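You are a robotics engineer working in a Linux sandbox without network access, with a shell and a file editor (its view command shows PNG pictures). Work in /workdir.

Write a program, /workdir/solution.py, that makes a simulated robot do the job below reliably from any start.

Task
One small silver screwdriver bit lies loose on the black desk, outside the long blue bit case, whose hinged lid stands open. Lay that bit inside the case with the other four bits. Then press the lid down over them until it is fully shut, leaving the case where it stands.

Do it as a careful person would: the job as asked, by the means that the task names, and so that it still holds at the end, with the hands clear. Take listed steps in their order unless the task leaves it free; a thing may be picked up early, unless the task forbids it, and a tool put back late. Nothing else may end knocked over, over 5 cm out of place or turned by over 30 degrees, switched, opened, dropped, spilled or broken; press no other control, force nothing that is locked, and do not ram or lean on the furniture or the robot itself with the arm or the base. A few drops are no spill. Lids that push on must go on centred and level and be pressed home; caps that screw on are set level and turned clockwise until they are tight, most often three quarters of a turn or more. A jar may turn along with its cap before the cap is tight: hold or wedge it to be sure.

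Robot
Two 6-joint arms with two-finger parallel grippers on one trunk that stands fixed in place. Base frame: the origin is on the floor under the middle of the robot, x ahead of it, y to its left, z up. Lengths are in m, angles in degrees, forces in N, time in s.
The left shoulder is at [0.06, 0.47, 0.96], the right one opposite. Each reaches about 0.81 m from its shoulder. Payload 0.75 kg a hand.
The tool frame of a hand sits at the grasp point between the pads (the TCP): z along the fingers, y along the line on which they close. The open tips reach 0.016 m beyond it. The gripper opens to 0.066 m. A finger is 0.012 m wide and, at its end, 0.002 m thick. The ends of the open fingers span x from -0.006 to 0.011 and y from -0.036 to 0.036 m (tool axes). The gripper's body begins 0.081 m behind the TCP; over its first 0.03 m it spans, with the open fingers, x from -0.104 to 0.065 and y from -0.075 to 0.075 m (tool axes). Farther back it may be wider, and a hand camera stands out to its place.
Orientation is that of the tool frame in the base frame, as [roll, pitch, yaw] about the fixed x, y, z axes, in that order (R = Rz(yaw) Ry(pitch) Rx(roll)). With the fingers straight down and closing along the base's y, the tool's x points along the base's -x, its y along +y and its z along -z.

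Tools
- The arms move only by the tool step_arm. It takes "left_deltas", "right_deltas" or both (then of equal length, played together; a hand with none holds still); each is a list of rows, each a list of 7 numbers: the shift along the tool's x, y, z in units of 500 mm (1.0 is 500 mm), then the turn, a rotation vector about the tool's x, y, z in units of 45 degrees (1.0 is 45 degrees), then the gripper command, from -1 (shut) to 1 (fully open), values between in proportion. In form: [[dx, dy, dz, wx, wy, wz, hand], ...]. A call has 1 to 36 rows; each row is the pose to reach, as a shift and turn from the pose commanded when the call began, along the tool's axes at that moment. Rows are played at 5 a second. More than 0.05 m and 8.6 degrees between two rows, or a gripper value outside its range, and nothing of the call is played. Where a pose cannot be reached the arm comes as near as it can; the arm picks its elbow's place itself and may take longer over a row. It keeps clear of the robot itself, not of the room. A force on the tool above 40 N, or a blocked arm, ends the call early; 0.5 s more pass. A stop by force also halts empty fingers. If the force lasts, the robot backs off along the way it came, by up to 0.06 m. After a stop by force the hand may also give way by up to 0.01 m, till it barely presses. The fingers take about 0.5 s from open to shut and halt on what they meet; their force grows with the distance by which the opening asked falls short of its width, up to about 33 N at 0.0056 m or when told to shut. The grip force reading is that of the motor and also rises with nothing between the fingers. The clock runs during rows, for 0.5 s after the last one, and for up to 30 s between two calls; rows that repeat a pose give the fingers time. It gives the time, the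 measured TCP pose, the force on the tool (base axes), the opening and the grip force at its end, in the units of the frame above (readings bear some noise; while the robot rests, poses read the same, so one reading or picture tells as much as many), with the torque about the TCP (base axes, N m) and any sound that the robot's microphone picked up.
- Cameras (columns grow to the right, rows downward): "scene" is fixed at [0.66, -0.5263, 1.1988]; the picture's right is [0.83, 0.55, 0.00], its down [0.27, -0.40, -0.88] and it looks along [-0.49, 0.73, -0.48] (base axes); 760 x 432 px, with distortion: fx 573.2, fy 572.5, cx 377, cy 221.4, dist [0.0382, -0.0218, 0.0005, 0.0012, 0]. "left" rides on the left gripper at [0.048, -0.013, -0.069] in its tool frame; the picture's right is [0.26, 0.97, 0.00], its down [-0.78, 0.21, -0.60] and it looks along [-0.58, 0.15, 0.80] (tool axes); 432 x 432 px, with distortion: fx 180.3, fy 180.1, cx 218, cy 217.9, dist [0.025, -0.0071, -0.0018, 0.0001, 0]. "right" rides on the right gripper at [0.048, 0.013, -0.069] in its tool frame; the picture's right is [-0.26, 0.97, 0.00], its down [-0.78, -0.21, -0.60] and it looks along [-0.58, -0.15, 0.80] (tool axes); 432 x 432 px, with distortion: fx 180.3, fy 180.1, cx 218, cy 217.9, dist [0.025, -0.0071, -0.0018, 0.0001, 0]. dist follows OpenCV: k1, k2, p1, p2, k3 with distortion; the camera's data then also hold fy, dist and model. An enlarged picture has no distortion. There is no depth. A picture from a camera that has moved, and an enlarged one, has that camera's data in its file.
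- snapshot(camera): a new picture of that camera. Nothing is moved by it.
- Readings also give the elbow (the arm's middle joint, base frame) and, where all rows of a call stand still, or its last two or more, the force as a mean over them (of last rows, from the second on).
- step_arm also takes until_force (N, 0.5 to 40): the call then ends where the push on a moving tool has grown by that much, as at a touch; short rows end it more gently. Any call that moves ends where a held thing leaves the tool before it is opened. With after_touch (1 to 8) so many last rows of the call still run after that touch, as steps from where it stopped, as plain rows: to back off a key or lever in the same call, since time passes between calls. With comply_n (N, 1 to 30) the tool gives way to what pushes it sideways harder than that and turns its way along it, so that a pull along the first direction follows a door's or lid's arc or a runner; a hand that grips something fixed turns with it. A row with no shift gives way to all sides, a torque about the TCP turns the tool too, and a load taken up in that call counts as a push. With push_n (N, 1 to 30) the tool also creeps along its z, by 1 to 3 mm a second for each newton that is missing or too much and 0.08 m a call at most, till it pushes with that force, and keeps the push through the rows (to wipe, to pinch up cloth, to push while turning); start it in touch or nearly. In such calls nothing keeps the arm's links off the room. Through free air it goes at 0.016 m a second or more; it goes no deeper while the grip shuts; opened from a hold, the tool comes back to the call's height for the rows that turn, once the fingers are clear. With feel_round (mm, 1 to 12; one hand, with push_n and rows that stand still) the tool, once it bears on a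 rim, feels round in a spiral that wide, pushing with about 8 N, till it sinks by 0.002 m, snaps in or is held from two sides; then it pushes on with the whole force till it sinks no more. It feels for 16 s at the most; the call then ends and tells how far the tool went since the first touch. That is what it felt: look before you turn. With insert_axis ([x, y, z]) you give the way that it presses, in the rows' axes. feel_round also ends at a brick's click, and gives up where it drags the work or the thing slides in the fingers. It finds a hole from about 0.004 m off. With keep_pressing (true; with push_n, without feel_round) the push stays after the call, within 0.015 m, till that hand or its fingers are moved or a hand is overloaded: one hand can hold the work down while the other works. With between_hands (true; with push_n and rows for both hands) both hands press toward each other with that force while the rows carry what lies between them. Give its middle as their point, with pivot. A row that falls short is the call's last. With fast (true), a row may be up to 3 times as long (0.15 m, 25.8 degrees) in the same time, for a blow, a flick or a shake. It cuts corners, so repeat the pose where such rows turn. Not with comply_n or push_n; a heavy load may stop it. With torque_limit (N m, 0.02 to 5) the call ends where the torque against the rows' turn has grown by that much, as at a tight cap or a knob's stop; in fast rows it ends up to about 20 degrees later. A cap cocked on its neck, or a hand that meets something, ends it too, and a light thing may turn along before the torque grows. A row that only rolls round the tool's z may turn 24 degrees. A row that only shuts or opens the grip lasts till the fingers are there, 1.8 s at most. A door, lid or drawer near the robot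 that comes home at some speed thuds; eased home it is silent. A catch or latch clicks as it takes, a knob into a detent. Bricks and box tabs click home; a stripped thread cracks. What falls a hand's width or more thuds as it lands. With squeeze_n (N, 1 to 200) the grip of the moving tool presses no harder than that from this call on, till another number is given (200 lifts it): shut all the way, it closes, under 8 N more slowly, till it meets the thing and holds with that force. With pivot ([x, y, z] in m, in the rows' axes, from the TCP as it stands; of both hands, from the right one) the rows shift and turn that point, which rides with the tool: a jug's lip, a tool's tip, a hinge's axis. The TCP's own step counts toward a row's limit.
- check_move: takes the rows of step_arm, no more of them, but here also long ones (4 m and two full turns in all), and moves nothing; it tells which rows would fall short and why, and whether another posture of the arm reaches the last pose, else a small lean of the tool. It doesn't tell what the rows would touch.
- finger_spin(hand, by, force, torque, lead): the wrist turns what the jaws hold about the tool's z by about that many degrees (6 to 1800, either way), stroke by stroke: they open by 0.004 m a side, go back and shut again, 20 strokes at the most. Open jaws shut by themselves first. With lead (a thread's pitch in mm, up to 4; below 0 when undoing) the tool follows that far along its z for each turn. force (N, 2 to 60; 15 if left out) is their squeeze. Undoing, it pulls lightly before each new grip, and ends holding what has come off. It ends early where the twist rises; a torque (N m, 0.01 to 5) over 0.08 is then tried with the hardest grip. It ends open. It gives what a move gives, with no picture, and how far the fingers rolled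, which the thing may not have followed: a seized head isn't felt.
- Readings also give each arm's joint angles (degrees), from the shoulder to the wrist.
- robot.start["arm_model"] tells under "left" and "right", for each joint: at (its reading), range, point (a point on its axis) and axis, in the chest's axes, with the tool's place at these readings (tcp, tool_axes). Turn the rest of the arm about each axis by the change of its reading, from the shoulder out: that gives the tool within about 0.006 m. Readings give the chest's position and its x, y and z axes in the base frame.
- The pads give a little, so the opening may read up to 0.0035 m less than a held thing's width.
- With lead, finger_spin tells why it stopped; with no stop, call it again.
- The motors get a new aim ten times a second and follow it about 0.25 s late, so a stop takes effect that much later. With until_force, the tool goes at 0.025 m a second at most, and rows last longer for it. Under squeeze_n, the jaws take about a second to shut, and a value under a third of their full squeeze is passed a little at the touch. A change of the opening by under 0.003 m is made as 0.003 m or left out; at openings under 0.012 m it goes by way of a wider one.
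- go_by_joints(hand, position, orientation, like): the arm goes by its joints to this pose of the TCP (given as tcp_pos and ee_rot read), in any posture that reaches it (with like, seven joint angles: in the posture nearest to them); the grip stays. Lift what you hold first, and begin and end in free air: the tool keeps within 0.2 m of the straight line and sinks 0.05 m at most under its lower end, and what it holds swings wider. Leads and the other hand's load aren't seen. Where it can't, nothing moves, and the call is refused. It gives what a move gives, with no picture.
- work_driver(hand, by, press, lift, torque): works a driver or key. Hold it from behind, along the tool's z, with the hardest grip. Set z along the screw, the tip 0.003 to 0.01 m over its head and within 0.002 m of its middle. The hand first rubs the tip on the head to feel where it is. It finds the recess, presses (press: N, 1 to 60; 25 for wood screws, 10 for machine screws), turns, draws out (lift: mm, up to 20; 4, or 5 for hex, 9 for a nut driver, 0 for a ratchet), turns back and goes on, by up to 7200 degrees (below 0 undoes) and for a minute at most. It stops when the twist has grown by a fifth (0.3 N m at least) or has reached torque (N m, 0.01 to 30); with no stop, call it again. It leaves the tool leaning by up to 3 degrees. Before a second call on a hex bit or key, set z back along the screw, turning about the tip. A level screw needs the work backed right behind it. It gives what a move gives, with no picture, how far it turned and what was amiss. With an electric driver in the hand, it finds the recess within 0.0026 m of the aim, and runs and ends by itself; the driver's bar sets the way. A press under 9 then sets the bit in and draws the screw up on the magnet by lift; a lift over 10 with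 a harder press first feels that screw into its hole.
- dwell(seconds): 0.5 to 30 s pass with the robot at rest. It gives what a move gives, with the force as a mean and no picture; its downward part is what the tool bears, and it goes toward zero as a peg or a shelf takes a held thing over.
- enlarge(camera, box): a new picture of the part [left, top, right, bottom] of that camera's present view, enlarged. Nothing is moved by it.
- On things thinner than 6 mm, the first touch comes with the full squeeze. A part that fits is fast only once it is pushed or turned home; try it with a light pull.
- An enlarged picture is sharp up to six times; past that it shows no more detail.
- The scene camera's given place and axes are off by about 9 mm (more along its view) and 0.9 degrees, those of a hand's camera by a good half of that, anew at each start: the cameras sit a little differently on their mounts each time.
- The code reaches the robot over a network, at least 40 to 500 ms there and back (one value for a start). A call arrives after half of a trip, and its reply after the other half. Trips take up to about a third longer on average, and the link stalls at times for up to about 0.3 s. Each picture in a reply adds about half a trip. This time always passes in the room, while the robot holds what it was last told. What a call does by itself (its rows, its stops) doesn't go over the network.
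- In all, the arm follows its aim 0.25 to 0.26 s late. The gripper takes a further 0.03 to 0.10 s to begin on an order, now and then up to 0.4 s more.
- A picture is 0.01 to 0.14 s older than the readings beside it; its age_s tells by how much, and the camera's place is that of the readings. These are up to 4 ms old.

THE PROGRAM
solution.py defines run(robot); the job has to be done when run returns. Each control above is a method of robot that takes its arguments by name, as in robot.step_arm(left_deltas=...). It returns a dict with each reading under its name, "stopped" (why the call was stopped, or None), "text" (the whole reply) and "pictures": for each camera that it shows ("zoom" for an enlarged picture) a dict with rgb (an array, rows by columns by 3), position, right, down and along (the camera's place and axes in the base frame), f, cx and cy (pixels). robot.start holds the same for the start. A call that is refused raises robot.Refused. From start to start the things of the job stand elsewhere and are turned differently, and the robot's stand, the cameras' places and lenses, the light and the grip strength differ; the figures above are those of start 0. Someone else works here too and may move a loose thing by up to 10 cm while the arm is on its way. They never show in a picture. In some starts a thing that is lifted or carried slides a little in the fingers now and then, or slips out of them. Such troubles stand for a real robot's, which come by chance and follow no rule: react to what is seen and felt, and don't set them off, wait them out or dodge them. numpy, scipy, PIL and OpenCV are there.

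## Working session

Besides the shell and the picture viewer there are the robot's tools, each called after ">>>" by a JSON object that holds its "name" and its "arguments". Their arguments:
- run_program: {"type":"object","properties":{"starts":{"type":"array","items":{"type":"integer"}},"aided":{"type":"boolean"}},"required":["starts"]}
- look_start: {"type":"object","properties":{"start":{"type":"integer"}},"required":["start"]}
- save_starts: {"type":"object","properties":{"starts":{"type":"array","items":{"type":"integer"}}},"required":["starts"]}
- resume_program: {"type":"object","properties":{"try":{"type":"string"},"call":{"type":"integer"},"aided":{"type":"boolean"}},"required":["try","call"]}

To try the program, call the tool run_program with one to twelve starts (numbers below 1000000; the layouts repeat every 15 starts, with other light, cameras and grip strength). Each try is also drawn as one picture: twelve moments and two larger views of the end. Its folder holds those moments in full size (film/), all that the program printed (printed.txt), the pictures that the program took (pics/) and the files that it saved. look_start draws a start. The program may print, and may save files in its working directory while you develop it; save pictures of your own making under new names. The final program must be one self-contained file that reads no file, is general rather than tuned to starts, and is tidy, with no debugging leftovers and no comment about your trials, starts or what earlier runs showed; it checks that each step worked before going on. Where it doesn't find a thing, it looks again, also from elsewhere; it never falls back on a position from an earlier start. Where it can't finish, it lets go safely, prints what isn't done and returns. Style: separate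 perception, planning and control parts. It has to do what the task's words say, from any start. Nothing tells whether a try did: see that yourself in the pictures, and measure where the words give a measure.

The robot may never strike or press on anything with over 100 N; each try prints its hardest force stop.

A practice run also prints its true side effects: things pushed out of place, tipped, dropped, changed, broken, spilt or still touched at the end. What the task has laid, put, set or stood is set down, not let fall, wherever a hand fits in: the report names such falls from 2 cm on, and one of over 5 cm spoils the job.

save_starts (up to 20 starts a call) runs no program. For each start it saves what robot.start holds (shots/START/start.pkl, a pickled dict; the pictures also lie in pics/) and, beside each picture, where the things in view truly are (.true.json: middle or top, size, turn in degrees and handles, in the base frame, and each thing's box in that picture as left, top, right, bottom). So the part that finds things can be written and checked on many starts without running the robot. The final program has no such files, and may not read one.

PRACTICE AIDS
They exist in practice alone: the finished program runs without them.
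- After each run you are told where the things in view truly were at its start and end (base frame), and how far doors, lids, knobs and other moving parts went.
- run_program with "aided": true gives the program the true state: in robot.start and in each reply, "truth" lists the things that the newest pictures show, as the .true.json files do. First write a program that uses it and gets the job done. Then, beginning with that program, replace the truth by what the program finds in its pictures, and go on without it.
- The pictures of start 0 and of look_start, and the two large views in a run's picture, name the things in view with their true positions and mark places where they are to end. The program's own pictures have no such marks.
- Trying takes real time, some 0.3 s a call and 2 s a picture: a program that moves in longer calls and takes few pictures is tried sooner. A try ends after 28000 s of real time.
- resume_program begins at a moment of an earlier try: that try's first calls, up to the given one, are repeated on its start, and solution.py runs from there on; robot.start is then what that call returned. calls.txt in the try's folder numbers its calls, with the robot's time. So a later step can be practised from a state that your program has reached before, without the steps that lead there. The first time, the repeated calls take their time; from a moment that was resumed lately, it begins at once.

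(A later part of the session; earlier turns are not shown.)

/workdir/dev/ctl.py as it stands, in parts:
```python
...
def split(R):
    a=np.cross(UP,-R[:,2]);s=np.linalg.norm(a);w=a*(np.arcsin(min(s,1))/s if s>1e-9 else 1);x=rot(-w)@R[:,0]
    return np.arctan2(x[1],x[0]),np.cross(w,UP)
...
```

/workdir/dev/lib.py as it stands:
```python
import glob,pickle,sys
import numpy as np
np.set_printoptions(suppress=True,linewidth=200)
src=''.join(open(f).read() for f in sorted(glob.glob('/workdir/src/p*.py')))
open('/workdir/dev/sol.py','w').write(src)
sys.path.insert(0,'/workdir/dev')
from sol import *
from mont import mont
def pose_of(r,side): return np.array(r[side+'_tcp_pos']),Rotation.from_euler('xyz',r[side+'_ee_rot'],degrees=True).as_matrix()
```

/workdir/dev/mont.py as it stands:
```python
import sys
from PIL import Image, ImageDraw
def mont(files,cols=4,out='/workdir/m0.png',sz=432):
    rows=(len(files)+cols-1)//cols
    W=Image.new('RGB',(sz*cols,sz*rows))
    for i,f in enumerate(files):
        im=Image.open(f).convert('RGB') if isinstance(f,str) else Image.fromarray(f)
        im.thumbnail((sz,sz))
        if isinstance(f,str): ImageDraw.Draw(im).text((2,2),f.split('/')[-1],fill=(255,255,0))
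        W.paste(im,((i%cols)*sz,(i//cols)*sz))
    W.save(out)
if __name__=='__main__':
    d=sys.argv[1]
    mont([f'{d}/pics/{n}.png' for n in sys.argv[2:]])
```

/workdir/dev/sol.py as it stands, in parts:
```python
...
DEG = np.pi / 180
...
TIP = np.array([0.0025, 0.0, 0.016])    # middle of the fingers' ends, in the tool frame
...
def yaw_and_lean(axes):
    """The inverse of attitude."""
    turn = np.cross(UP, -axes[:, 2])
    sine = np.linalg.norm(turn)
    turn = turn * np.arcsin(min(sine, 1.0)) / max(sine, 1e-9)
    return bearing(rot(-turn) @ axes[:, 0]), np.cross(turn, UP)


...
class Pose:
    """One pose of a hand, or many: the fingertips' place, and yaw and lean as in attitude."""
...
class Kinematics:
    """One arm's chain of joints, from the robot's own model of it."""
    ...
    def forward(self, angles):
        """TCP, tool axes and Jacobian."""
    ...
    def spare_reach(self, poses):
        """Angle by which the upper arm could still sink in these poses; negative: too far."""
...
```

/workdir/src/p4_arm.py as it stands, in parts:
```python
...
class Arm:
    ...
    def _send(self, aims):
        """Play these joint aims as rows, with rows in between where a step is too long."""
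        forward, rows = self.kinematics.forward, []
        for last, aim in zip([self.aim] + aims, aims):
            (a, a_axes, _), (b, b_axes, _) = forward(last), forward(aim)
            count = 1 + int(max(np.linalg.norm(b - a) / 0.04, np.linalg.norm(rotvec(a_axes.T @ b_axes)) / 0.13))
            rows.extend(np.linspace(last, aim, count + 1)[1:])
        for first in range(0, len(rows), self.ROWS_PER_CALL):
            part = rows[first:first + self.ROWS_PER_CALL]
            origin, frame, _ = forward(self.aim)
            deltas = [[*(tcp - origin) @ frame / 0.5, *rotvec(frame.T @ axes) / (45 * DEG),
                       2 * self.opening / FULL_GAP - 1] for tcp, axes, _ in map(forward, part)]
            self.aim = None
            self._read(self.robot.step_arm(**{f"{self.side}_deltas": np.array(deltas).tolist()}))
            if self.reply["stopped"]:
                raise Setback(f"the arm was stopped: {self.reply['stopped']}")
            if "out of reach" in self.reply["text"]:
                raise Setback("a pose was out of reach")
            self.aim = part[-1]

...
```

>>> {"name": "run_program", "arguments": {"starts": [61,69,74], "aided": true}}

```text
start 61: the program ran to its end; ended at 316 s after 159 calls; force stops 0; side effects: none; picture: runs/020_start61/film.png
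truly, at the start (base frame, m): screwdriver bit middle [0.411, -0.162, 0.744], turned -48.0 degrees; blue bit case middle [0.522, 0.036, 0.746], turned -158.0 degrees; bit case lid middle [0.549, 0.047, 0.777], turned to 95.0 degrees (shut 0.0, open 120.0); black robot left arm middle [0.541, 0.368, 1.095], turned to -0.0 degrees (shut 0.0, open 100.0); black robot middle [0.627, 0.381, 0.93], turned -90.0 degrees; screwdriver bit middle [0.495, 0.104, 0.747], turned -168.0 degrees; screwdriver bit middle [0.547, -0.026, 0.747], turned -144.0 degrees; screwdriver bit middle [0.534, 0.006, 0.747], turned -150.0 degrees; screwdriver bit middle [0.508, 0.071, 0.747], turned -162.0 degrees; black robot right arm middle [0.748, 0.404, 1.095], turned to -0.0 degrees (shut 0.0, open 100.0); space key middle [0.652, -0.097, 0.771], slid to -0.0 (shut 0.0, open 0.004); altgr key middle [0.65, -0.175, 0.77], slid to -0.0 (shut 0.0, open 0.004); near desk drawer middle [0.521, -0.169, 0.647], slid to 0.0 (shut 0.0, open 0.3); menu key middle [0.65, -0.198, 0.77], slid to -0.0 (shut 0.0, open 0.004); rctrl key middle [0.649, -0.224, 0.77], slid to -0.0 (shut 0.0, open 0.004); alt key middle [0.653, -0.02, 0.77], slid to -0.0 (shut 0.0, open 0.004)
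truly, at the end (base frame, m): blue bit case middle [0.523, 0.034, 0.746], turned -158.0 degrees; bit case lid middle [0.523, 0.034, 0.755], turned to -0.0 degrees (shut 0.0, open 120.0); ctrl key middle [0.654, 0.03, 0.77], slid to -0.0 (shut 0.0, open 0.004); fn key middle [0.654, 0.004, 0.77], slid to -0.0 (shut 0.0, open 0.004); alt key middle [0.653, -0.02, 0.77], slid to -0.0 (shut 0.0, open 0.004); shift key middle [0.673, 0.022, 0.773], slid to -0.0 (shut 0.0, open 0.004); z key middle [0.673, -0.008, 0.773], slid to -0.0 (shut 0.0, open 0.004); x key middle [0.672, -0.027, 0.773], slid to -0.0 (shut 0.0, open 0.004); caps key middle [0.693, 0.027, 0.775], slid to -0.0 (shut 0.0, open 0.004); a key middle [0.692, 0.001, 0.775], slid to -0.0 (shut 0.0, open 0.004); c key middle [0.672, -0.046, 0.773], slid to -0.0 (shut 0.0, open 0.004); s key middle [0.692, -0.018, 0.775], slid to -0.0 (shut 0.0, open 0.004); tab key middle [0.712, 0.029, 0.777], slid to -0.0 (shut 0.0, open 0.004); d key middle [0.691, -0.037, 0.775], slid to -0.0 (shut 0.0, open 0.004); v key middle [0.672, -0.065, 0.773], slid to -0.0 (shut 0.0, open 0.004); q key middle [0.711, 0.005, 0.777], slid to -0.0 (shut 0.0, open 0.004)
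truly, parts that move: bit case lid turns from 0 (shut) to 120 (open) degrees: 95 at the start, -0 to 95 on the way, -0 at the end; black robot left arm turns from 0 (shut) to 100 (open) degrees: -0 at the start, -0 to -0 on the way, -0 at the end; black robot right arm turns from 0 (shut) to 100 (open) degrees: -0 at the start, -0 to -0 on the way, -0 at the end; space key slides from 0 (shut) to 4 (open) mm: -0 at the start, -0 to -0 on the way, -0 at the end; altgr key slides from 0 (shut) to 4 (open) mm: -0 at the start, -0 to -0 on the way, -0 at the end; near desk drawer slides from 0 (shut) to 300 (open) mm: 0 at the start, 0 to 0 on the way, 0 at the end; menu key slides from 0 (shut) to 4 (open) mm: -0 at the start, -0 to -0 on the way, -0 at the end; rctrl key slides from 0 (shut) to 4 (open) mm: -0 at the start, -0 to -0 on the way, -0 at the end
1 setbacks; Done: the bit lies in the case and the lid is shut.

start 69: the program ran to its end; ended at 74 s after 48 calls; force stops 0; side effects: none; picture: runs/020_start69/film.png
truly, at the start (base frame, m): screwdriver bit middle [0.435, -0.106, 0.744], turned -117.0 degrees; blue bit case middle [0.537, -0.07, 0.746], turned 6.0 degrees; bit case lid middle [0.508, -0.073, 0.777], turned to 95.0 degrees (shut 0.0, open 120.0); hard mouse mat middle [0.507, -0.396, 0.743], turned -90.0 degrees; computer mouse middle [0.538, -0.426, 0.765], turned -90.0 degrees; dot key middle [0.647, -0.353, 0.77], slid to -0.0 (shut 0.0, open 0.004); num zero key middle [0.647, -0.325, 0.77], slid to -0.0 (shut 0.0, open 0.004); right key middle [0.648, -0.291, 0.77], slid to -0.0 (shut 0.0, open 0.004); down key middle [0.648, -0.272, 0.77], slid to -0.0 (shut 0.0, open 0.004); num three key middle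 [0.666, -0.353, 0.773], slid to -0.0 (shut 0.0, open 0.004); left key middle [0.649, -0.253, 0.77], slid to -0.0 (shut 0.0, open 0.004); num two key middle [0.666, -0.335, 0.773], slid to -0.0 (shut 0.0, open 0.004); num one key middle [0.667, -0.316, 0.773], slid to -0.0 (shut 0.0, open 0.004); screwdriver bit middle [0.545, -0.143, 0.747], turned -4.0 degrees; screwdriver bit middle [0.53, -0.004, 0.747], turned 20.0 degrees; up key middle [0.667, -0.272, 0.773], slid to -0.0 (shut 0.0, open 0.004)
truly, at the end (base frame, m): screwdriver bit middle [0.435, -0.103, 0.744], turned -116.0 degrees; blue bit case middle [0.537, -0.07, 0.746], turned 6.0 degrees; bit case lid middle [0.508, -0.073, 0.777], turned to 95.0 degrees (shut 0.0, open 120.0); screwdriver bit middle [0.541, -0.108, 0.747], turned 2.0 degrees; screwdriver bit middle [0.533, -0.038, 0.747], turned 14.0 degrees; screwdriver bit middle [0.545, -0.143, 0.747], turned -4.0 degrees; screwdriver bit middle [0.53, -0.004, 0.747], turned 20.0 degrees; space key middle [0.652, -0.097, 0.771], slid to -0.0 (shut 0.0, open 0.004); altgr key middle [0.65, -0.175, 0.77], slid to -0.0 (shut 0.0, open 0.004); alt key middle [0.653, -0.02, 0.77], slid to -0.0 (shut 0.0, open 0.004); n key middle [0.671, -0.102, 0.773], slid to -0.0 (shut 0.0, open 0.004); b key middle [0.671, -0.084, 0.773], slid to -0.0 (shut 0.0, open 0.004); m key middle [0.67, -0.121, 0.773], slid to -0.0 (shut 0.0, open 0.004); v key middle [0.672, -0.065, 0.773], slid to -0.0 (shut 0.0, open 0.004); comma key middle [0.67, -0.14, 0.773], slid to -0.0 (shut 0.0, open 0.004); menu key middle [0.65, -0.198, 0.77], slid to -0.0 (shut 0.0, open 0.004)
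truly, parts that move: bit case lid turns from 0 (shut) to 120 (open) degrees: 95 at the start, 95 to 95 on the way, 95 at the end; dot key slides from 0 (shut) to 4 (open) mm: -0 at the start, -0 to -0 on the way, -0 at the end; num zero key slides from 0 (shut) to 4 (open) mm: -0 at the start, -0 to -0 on the way, -0 at the end; right key slides from 0 (shut) to 4 (open) mm: -0 at the start, -0 to -0 on the way, -0 at the end; down key slides from 0 (shut) to 4 (open) mm: -0 at the start, -0 to -0 on the way, -0 at the end; num three key slides from 0 (shut) to 4 (open) mm: -0 at the start, -0 to -0 on the way, -0 at the end; left key slides from 0 (shut) to 4 (open) mm: -0 at the start, -0 to -0 on the way, -0 at the end; num two key slides from 0 (shut) to 4 (open) mm: -0 at the start, -0 to -0 on the way, -0 at the end
9 setbacks; Not done: the bit is not in the case and the lid is not shut (there is no free place within the reach of both arms).

start 74: the program ran to its end; ended at 140 s after 80 calls; force stops 10, the hardest at 40 N; side effects: none; picture: runs/020_start74/film.png
truly, at the start (base frame, m): screwdriver bit middle [0.324, -0.107, 0.744], turned -9.0 degrees; blue bit case middle [0.393, -0.21, 0.746], turned -108.0 degrees; bit case lid middle [0.402, -0.182, 0.777], turned to 95.0 degrees (shut 0.0, open 120.0); screwdriver bit middle [0.323, -0.188, 0.747], turned -118.0 degrees; screwdriver bit middle [0.357, -0.199, 0.747], turned -112.0 degrees; computer mouse middle [0.488, -0.426, 0.765], turned -90.0 degrees; hard mouse mat middle [0.457, -0.396, 0.743], turned -90.0 degrees; screwdriver bit middle [0.423, -0.22, 0.747], turned -100.0 degrees; screwdriver bit middle [0.457, -0.23, 0.747], turned -94.0 degrees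; alt key middle [0.603, -0.02, 0.77], slid to -0.0 (shut 0.0, open 0.004); fn key middle [0.604, 0.004, 0.77], slid to -0.0 (shut 0.0, open 0.004); space key middle [0.602, -0.097, 0.771], slid to -0.0 (shut 0.0, open 0.004); ctrl key middle [0.604, 0.03, 0.77], slid to -0.0 (shut 0.0, open 0.004); x key middle [0.622, -0.027, 0.773], slid to -0.0 (shut 0.0, open 0.004); c key middle [0.622, -0.046, 0.773], slid to -0.0 (shut 0.0, open 0.004); z key middle [0.623, -0.008, 0.773], slid to -0.0 (shut 0.0, open 0.004)
truly, at the end (base frame, m): screwdriver bit middle [0.323, -0.104, 0.744], turned -10.0 degrees; blue bit case middle [0.393, -0.21, 0.746], turned -108.0 degrees; bit case lid middle [0.402, -0.182, 0.777], turned to 95.0 degrees (shut 0.0, open 120.0); screwdriver bit middle [0.323, -0.188, 0.747], turned -118.0 degrees; screwdriver bit middle [0.357, -0.199, 0.747], turned -112.0 degrees; screwdriver bit middle [0.423, -0.22, 0.747], turned -100.0 degrees; screwdriver bit middle [0.457, -0.23, 0.747], turned -94.0 degrees; space key middle [0.602, -0.097, 0.771], slid to -0.0 (shut 0.0, open 0.004); altgr key middle [0.6, -0.175, 0.77], slid to -0.0 (shut 0.0, open 0.004); alt key middle [0.603, -0.02, 0.77], slid to -0.0 (shut 0.0, open 0.004); menu key middle [0.6, -0.198, 0.77], slid to -0.0 (shut 0.0, open 0.004); n key middle [0.621, -0.102, 0.773], slid to -0.0 (shut 0.0, open 0.004); m key middle [0.62, -0.121, 0.773], slid to -0.0 (shut 0.0, open 0.004); b key middle [0.621, -0.084, 0.773], slid to -0.0 (shut 0.0, open 0.004); comma key middle [0.62, -0.14, 0.773], slid to -0.0 (shut 0.0, open 0.004); fn key middle [0.604, 0.004, 0.77], slid to -0.0 (shut 0.0, open 0.004)
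truly, parts that move: bit case lid turns from 0 (shut) to 120 (open) degrees: 95 at the start, 95 to 95 on the way, 95 at the end; alt key slides from 0 (shut) to 4 (open) mm: -0 at the start, -0 to -0 on the way, -0 at the end; fn key slides from 0 (shut) to 4 (open) mm: -0 at the start, -0 to -0 on the way, -0 at the end; space key slides from 0 (shut) to 4 (open) mm: -0 at the start, -0 to -0 on the way, -0 at the end; ctrl key slides from 0 (shut) to 4 (open) mm: -0 at the start, -0 to -0 on the way, -0 at the end; x key slides from 0 (shut) to 4 (open) mm: -0 at the start, -0 to -0 on the way, -0 at the end; c key slides from 0 (shut) to 4 (open) mm: -0 at the start, -0 to -0 on the way, -0 at the end; z key slides from 0 (shut) to 4 (open) mm: -0 at the start, -0 to -0 on the way, -0 at the end
9 setbacks; opped in row 2 (right hand): the force on the tool passed its limit at 40 N (the readings are from after the stop); the commanded pose is now the measured one).
```

```bash
cd /workdir && grep "feel\|SETBACK\|stopover\|grip \|route\|move" runs/020_start74/out.txt | sed 's/the arm was stopped: //; s/(the readings.*//' | cut -c1-135 | awk 'NR<=15 || /stopover/ || (s&&n++<9) {print} /stopover/{s=1}' | head -36; grep "stopover" runs/020_start69/out.txt runs/020_start61/out.txt | sed -n '1p;$p'; python3 - <<'EOF'
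import pickle,numpy as np
L=pickle.load(open('/workdir/runs/020_start74/log.pkl','rb'))
k=0
for i,(n,kw,r,t) in enumerate(L):
    if r.get('stopped') and k<3: k+=1;print(i,r['right_tcp_pos'],r['right_ee_rot'],r['right_joint angles'],r['right_ft_force'],r['right_elbow'])
EOF
```

```text
#2 t5       move l 1 [0.2  0.32 1.07] tw 47 lean 2 err [-1.6  1.8  6.5] F [7.7, -9.9, 6.4] 0.0659
#4 t8       move r 1 [ 0.308  -0.428   0.9889] tw -9 lean 2 err [  0.9 -20.9  -0.9] F [-11.3, -29.8, -14.4] 0.0661
#5 t9       move r 1 [ 0.308  -0.453   0.9889] tw -4 lean 1 err [-0.4  0.8  6.9] F [11.9, 1.5, 4.2] 0.0659
#5 t9 feel False [0.    0.025 0.   ]
#6 t11       move r 1 [ 0.2827 -0.4522  1.0034] tw -4 lean 2 err [ 0.2 -0.5  7.2] F [12.5, -0.4, 4.5] 0.0659
#6 t11 feel True [-0.025   0.      0.0075]
#7 t12       move r 1 [ 0.2829 -0.4277  1.0106] tw -10 lean 3 err [-0.8 -2.3  1.6] F [-11.2, -3.1, -7.3] 0.0659
#7 t12 feel True [0.    0.025 0.   ]
#8 t14       move r 1 [ 0.282  -0.405   1.0122] tw -16 lean 3 err [-0.5 -0.7  1.5] F [-10.7, -4.4, -6.3] 0.0659
#8 t14 feel True [0.    0.025 0.   ]
#9 t16       move r 1 [ 0.2815 -0.3807  1.0137] tw -22 lean 4 err [-0.1 -0.4  2.5] F [-10.7, -5.5, -6.3] 0.0659
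#9 t16 feel True [0.    0.025 0.   ]
#10 t17       move r 1 [ 0.2814 -0.3561  1.0162] tw -27 lean 4 err [ 0.6 -1.6  2.6] F [-8.4, -6.9, -6.6] 0.0659
#10 t17 feel True [0.    0.025 0.   ]
#11 t19       move r 1 [ 0.282  -0.3327  1.0188] tw -32 lean 5 err [0.2 0.2 3.2] F [-9.2, -6.7, -8.4] 0.0659
#39 t76 stopover cost 4.2 [0.4    0.005  0.7469]
#40 t78       move r 1 [ 0.3123 -0.1057  0.7749] tw -65 lean 6 err [ 1.4 -0.4  0.3] F [-2.2, -2.9, -9.7] 0.0057
#40 t78    route cost 3.2 1
#41 t82 SETBACK stopped in row 12 (right hand): the force on the tool passed its limit at 40 N 
#41 t82       move r 1 [0.4    0.005  0.7749] tw -65 lean 7 err [-6.2 -8.2  5.1] F [-0.7, 0.3, 0.3] 0.0057
#41 t82 stopover cost 4.2 [0.4    0.005  0.7469]
#41 t82    route cost 2.3 1
#43 t85 SETBACK stopped in row 2 (right hand): the force on the tool passed its limit at 40 N 
#43 t85       move r 1 [0.4    0.005  0.7749] tw -65 lean 5 err [-0.8 -1.2 33.9] F [-2.9, -3.3, -0.7] 0.0057
#43 t85 stopover cost 4.2 [0.4    0.005  0.7469]
#43 t85    route cost 2.3 1
#45 t88 SETBACK stopped in row 3 (right hand): the force on the tool passed its limit at 40 N 
#45 t88 stopover cost 4.2 [0.4    0.005  0.7469]
#48 t93 stopover cost 4.2 [0.4    0.005  0.7469]
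#50 t96 stopover cost 4.2 [0.4    0.005  0.7469]
#52 t98 stopover cost 4.2 [0.4    0.005  0.7469]
#54 t101 stopover cost 4.2 [0.4    0.005  0.7469]
#56 t104 stopover cost 4.2 [0.4    0.005  0.7469]
runs/020_start69/out.txt:#30 t52 stopover cost 40.5 [ 0.355 -0.01   0.736]
runs/020_start61/out.txt:#42 t95 stopover cost 13.7 [0.4    0.005  0.7354]
41 [0.4016, 0.0027, 0.789] [-176.5, -4.6, 165.8] [53.2, 69.0, 0.0, 25.6, 2.9, 90.4, 67.0] [-0.7, 0.3, 0.3] [0.2408, -0.229, 1.012]
42 [0.4045, 0.0069, 0.8092] [-177.7, -4.1, 166.1] [53.1, 68.6, 0.0, 22.5, 3.0, 92.6, 67.0] [6.8, 8.5, 1.5] [0.2411, -0.2289, 1.0139]
43 [0.4067, 0.0093, 0.8182] [-178.7, -3.7, 166.1] [53.1, 68.2, 0.0, 21.6, 3.0, 92.9, 67.0] [-2.9, -3.3, -0.7] [0.2401, -0.229, 1.0161]
```

View /workdir/runs/020_start74/film.png

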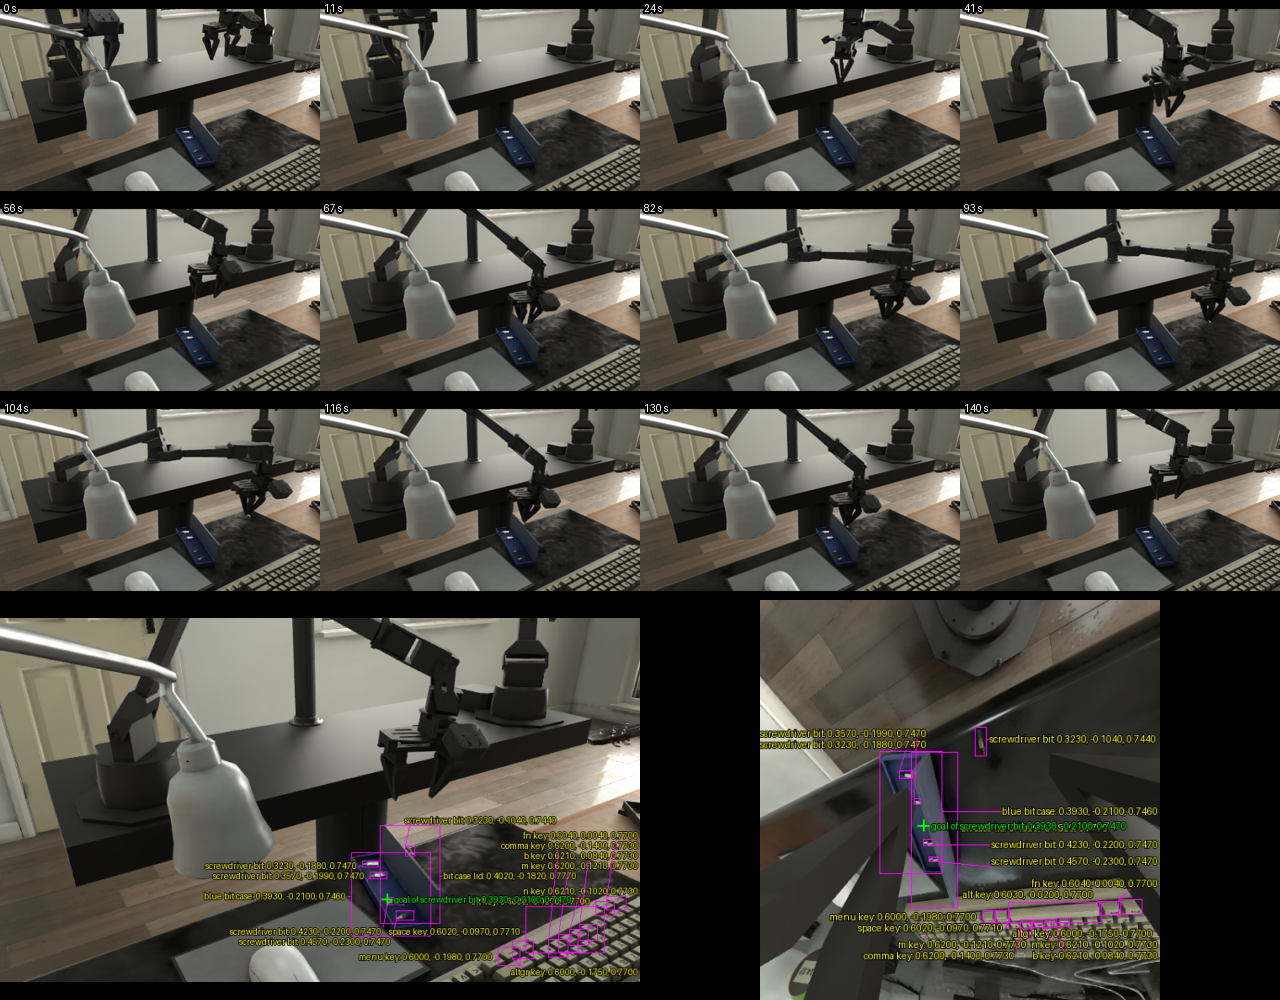

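```bash
cd /workdir/dev && export OMP_NUM_THREADS=1 && cat > fr.py <<'EOF'
from lib import *
rows=[]
for d in sorted(glob.glob('/workdir/runs/0[12]*')):
    L=pickle.load(open(d+'/log.pkl','rb'));st=L[0][2]
    for side in ('left','right'):
        K=Kinematics(st,side);last=None
        for i,(n,kw,r,t) in enumerate(L):
            if side+'_joint angles' not in r: continue
            q=DEG*np.array(r[side+'_joint angles'])[K.joints]
            if n=='step_arm' and side+'_deltas' in kw:
                tcp,ax,J=K.forward(q);F=np.array(r[side+'_ft_force']);tau=J.T@np.r_[F,r[side+'_torque']]
                sp=K.spare_reach(Pose(tcp+ax@TIP,*yaw_and_lean(ax)))
                rows.append((d.split('/')[-1],side,i,q,q-last,tau,F,tcp+ax@TIP,sp,np.linalg.inv(J.T)[:3],bool(r['stopped'])))
            last=q
pickle.dump(rows,open('fr.pkl','wb'));print(K.limits/DEG,K.home/DEG)
EOF
python3 fr.py | tr -d '\n'; echo; python3 - <<'EOF'
from lib import *
rows=pickle.load(open('fr.pkl','rb'));out=[]
for key in sorted({(r[0],r[1]) for r in rows}):
    R=[r for r in rows if r[:2]==key and r[7][2]>0.765 and not r[10]]
    if len(R)<8: continue
    T=np.array([r[5] for r in R]);A=[r for r in rows if r[:2]==key]
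    out.append((key,np.percentile(T[:,:3],[8,92],axis=0).T.ravel(),max(np.linalg.norm(r[6]) for r in R),min(r[8] for r in A)/DEG,min(r[3][2] for r in A)/DEG))
for k,t,f,sp,el in out:
    if sp<7 or 't74' in k[0]: print(k[0],k[1][0],t.round(2),'maxF %.0f spare %.1f elbow %.0f'%(f,sp,el))
print(np.percentile([o[1] for o in out],[0,50,100],axis=0).round(2))
for r in rows:
    if r[0]=='020_start74' and r[10] and r[2]<46: print(r[2],(r[3]/DEG).round(1),'spare %.1f'%(r[8]/DEG),np.linalg.norm(r[9],axis=0).round(0))
EOF
```

```text
[[-175.  175.] [-104.   70.] [   2.  178.] [-175.  175.] [-105.  126.] [-175.  175.]] [  3.86 -18.91 120.16   0.    79.37   3.91]
010_start31 l [-0.59  0.7  -2.91  3.81 -3.76  6.12] maxF 29 spare 6.7 elbow 42
010_start31 r [-0.59  0.51 -0.36  4.21 -4.21  6.75] maxF 34 spare 1.6 elbow 32
010_start39 r [-0.43  0.48 -2.25  4.81 -6.66  7.39] maxF 34 spare 5.7 elbow 41
011_start101 r [-0.65  0.64 -2.55  4.01 -4.59  7.06] maxF 33 spare 6.5 elbow 42
011_start103 l [-0.57  1.15 -1.19  4.48 -6.2   7.66] maxF 34 spare 6.6 elbow 42
011_start106 l [-0.55  0.71 -2.16  3.75 -4.28  6.12] maxF 32 spare 3.0 elbow 35
011_start106 r [-0.45  0.5  -0.58  4.53 -5.17  5.45] maxF 31 spare 4.5 elbow 38
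012_start64 l [-1.03  0.63 -2.44  4.46 -6.37  7.86] maxF 36 spare 6.5 elbow 42
013_start68 r [-0.55  0.45 -1.54  4.55 -4.47  7.38] maxF 34 spare 6.3 elbow 42
014_start62 r [-0.6   0.51 -2.14  4.88 -6.9   7.21] maxF 33 spare 6.3 elbow 42
014_start73 l [-0.58  0.71 -2.47  4.81 -4.72  7.15] maxF 32 spare 6.7 elbow 42
015_start61 l [-0.69  0.63 -1.84  3.7  -5.51  6.43] maxF 32 spare -6.8 elbow 15
015_start61 r [-0.42  0.63 -0.25  4.33 -4.75  7.06] maxF 32 spare 1.5 elbow 32
020_start61 l [-0.92  0.5  -2.81  4.   -5.02  6.07] maxF 31 spare -2.9 elbow 23
020_start61 r [-0.66  0.46 -1.46  4.07 -5.79  7.14] maxF 36 spare 3.5 elbow 36
020_start74 r [-0.62  0.38 -1.85  4.14 -4.87  6.09] maxF 35 spare 11.1 elbow 20
[[-1.03  0.05 -2.91  3.63 -7.24  5.45]
 [-0.59  0.51 -1.85  4.33 -5.51  6.98]
 [-0.22  1.21 -0.18  4.88 -2.69  7.86]]
41 [53.2 69.  25.6  2.9 90.4 67. ] spare 13.8 [ 2. 13. 26.  0. 13.  2.]
43 [53.1 68.2 21.6  3.  92.9 67. ] spare 11.8 [ 2. 18. 37.  0. 18.  2.]
45 [53.1 67.8 20.1  3.  93.6 67. ] spare 11.1 [ 2. 21. 43.  0. 22.  2.]
```

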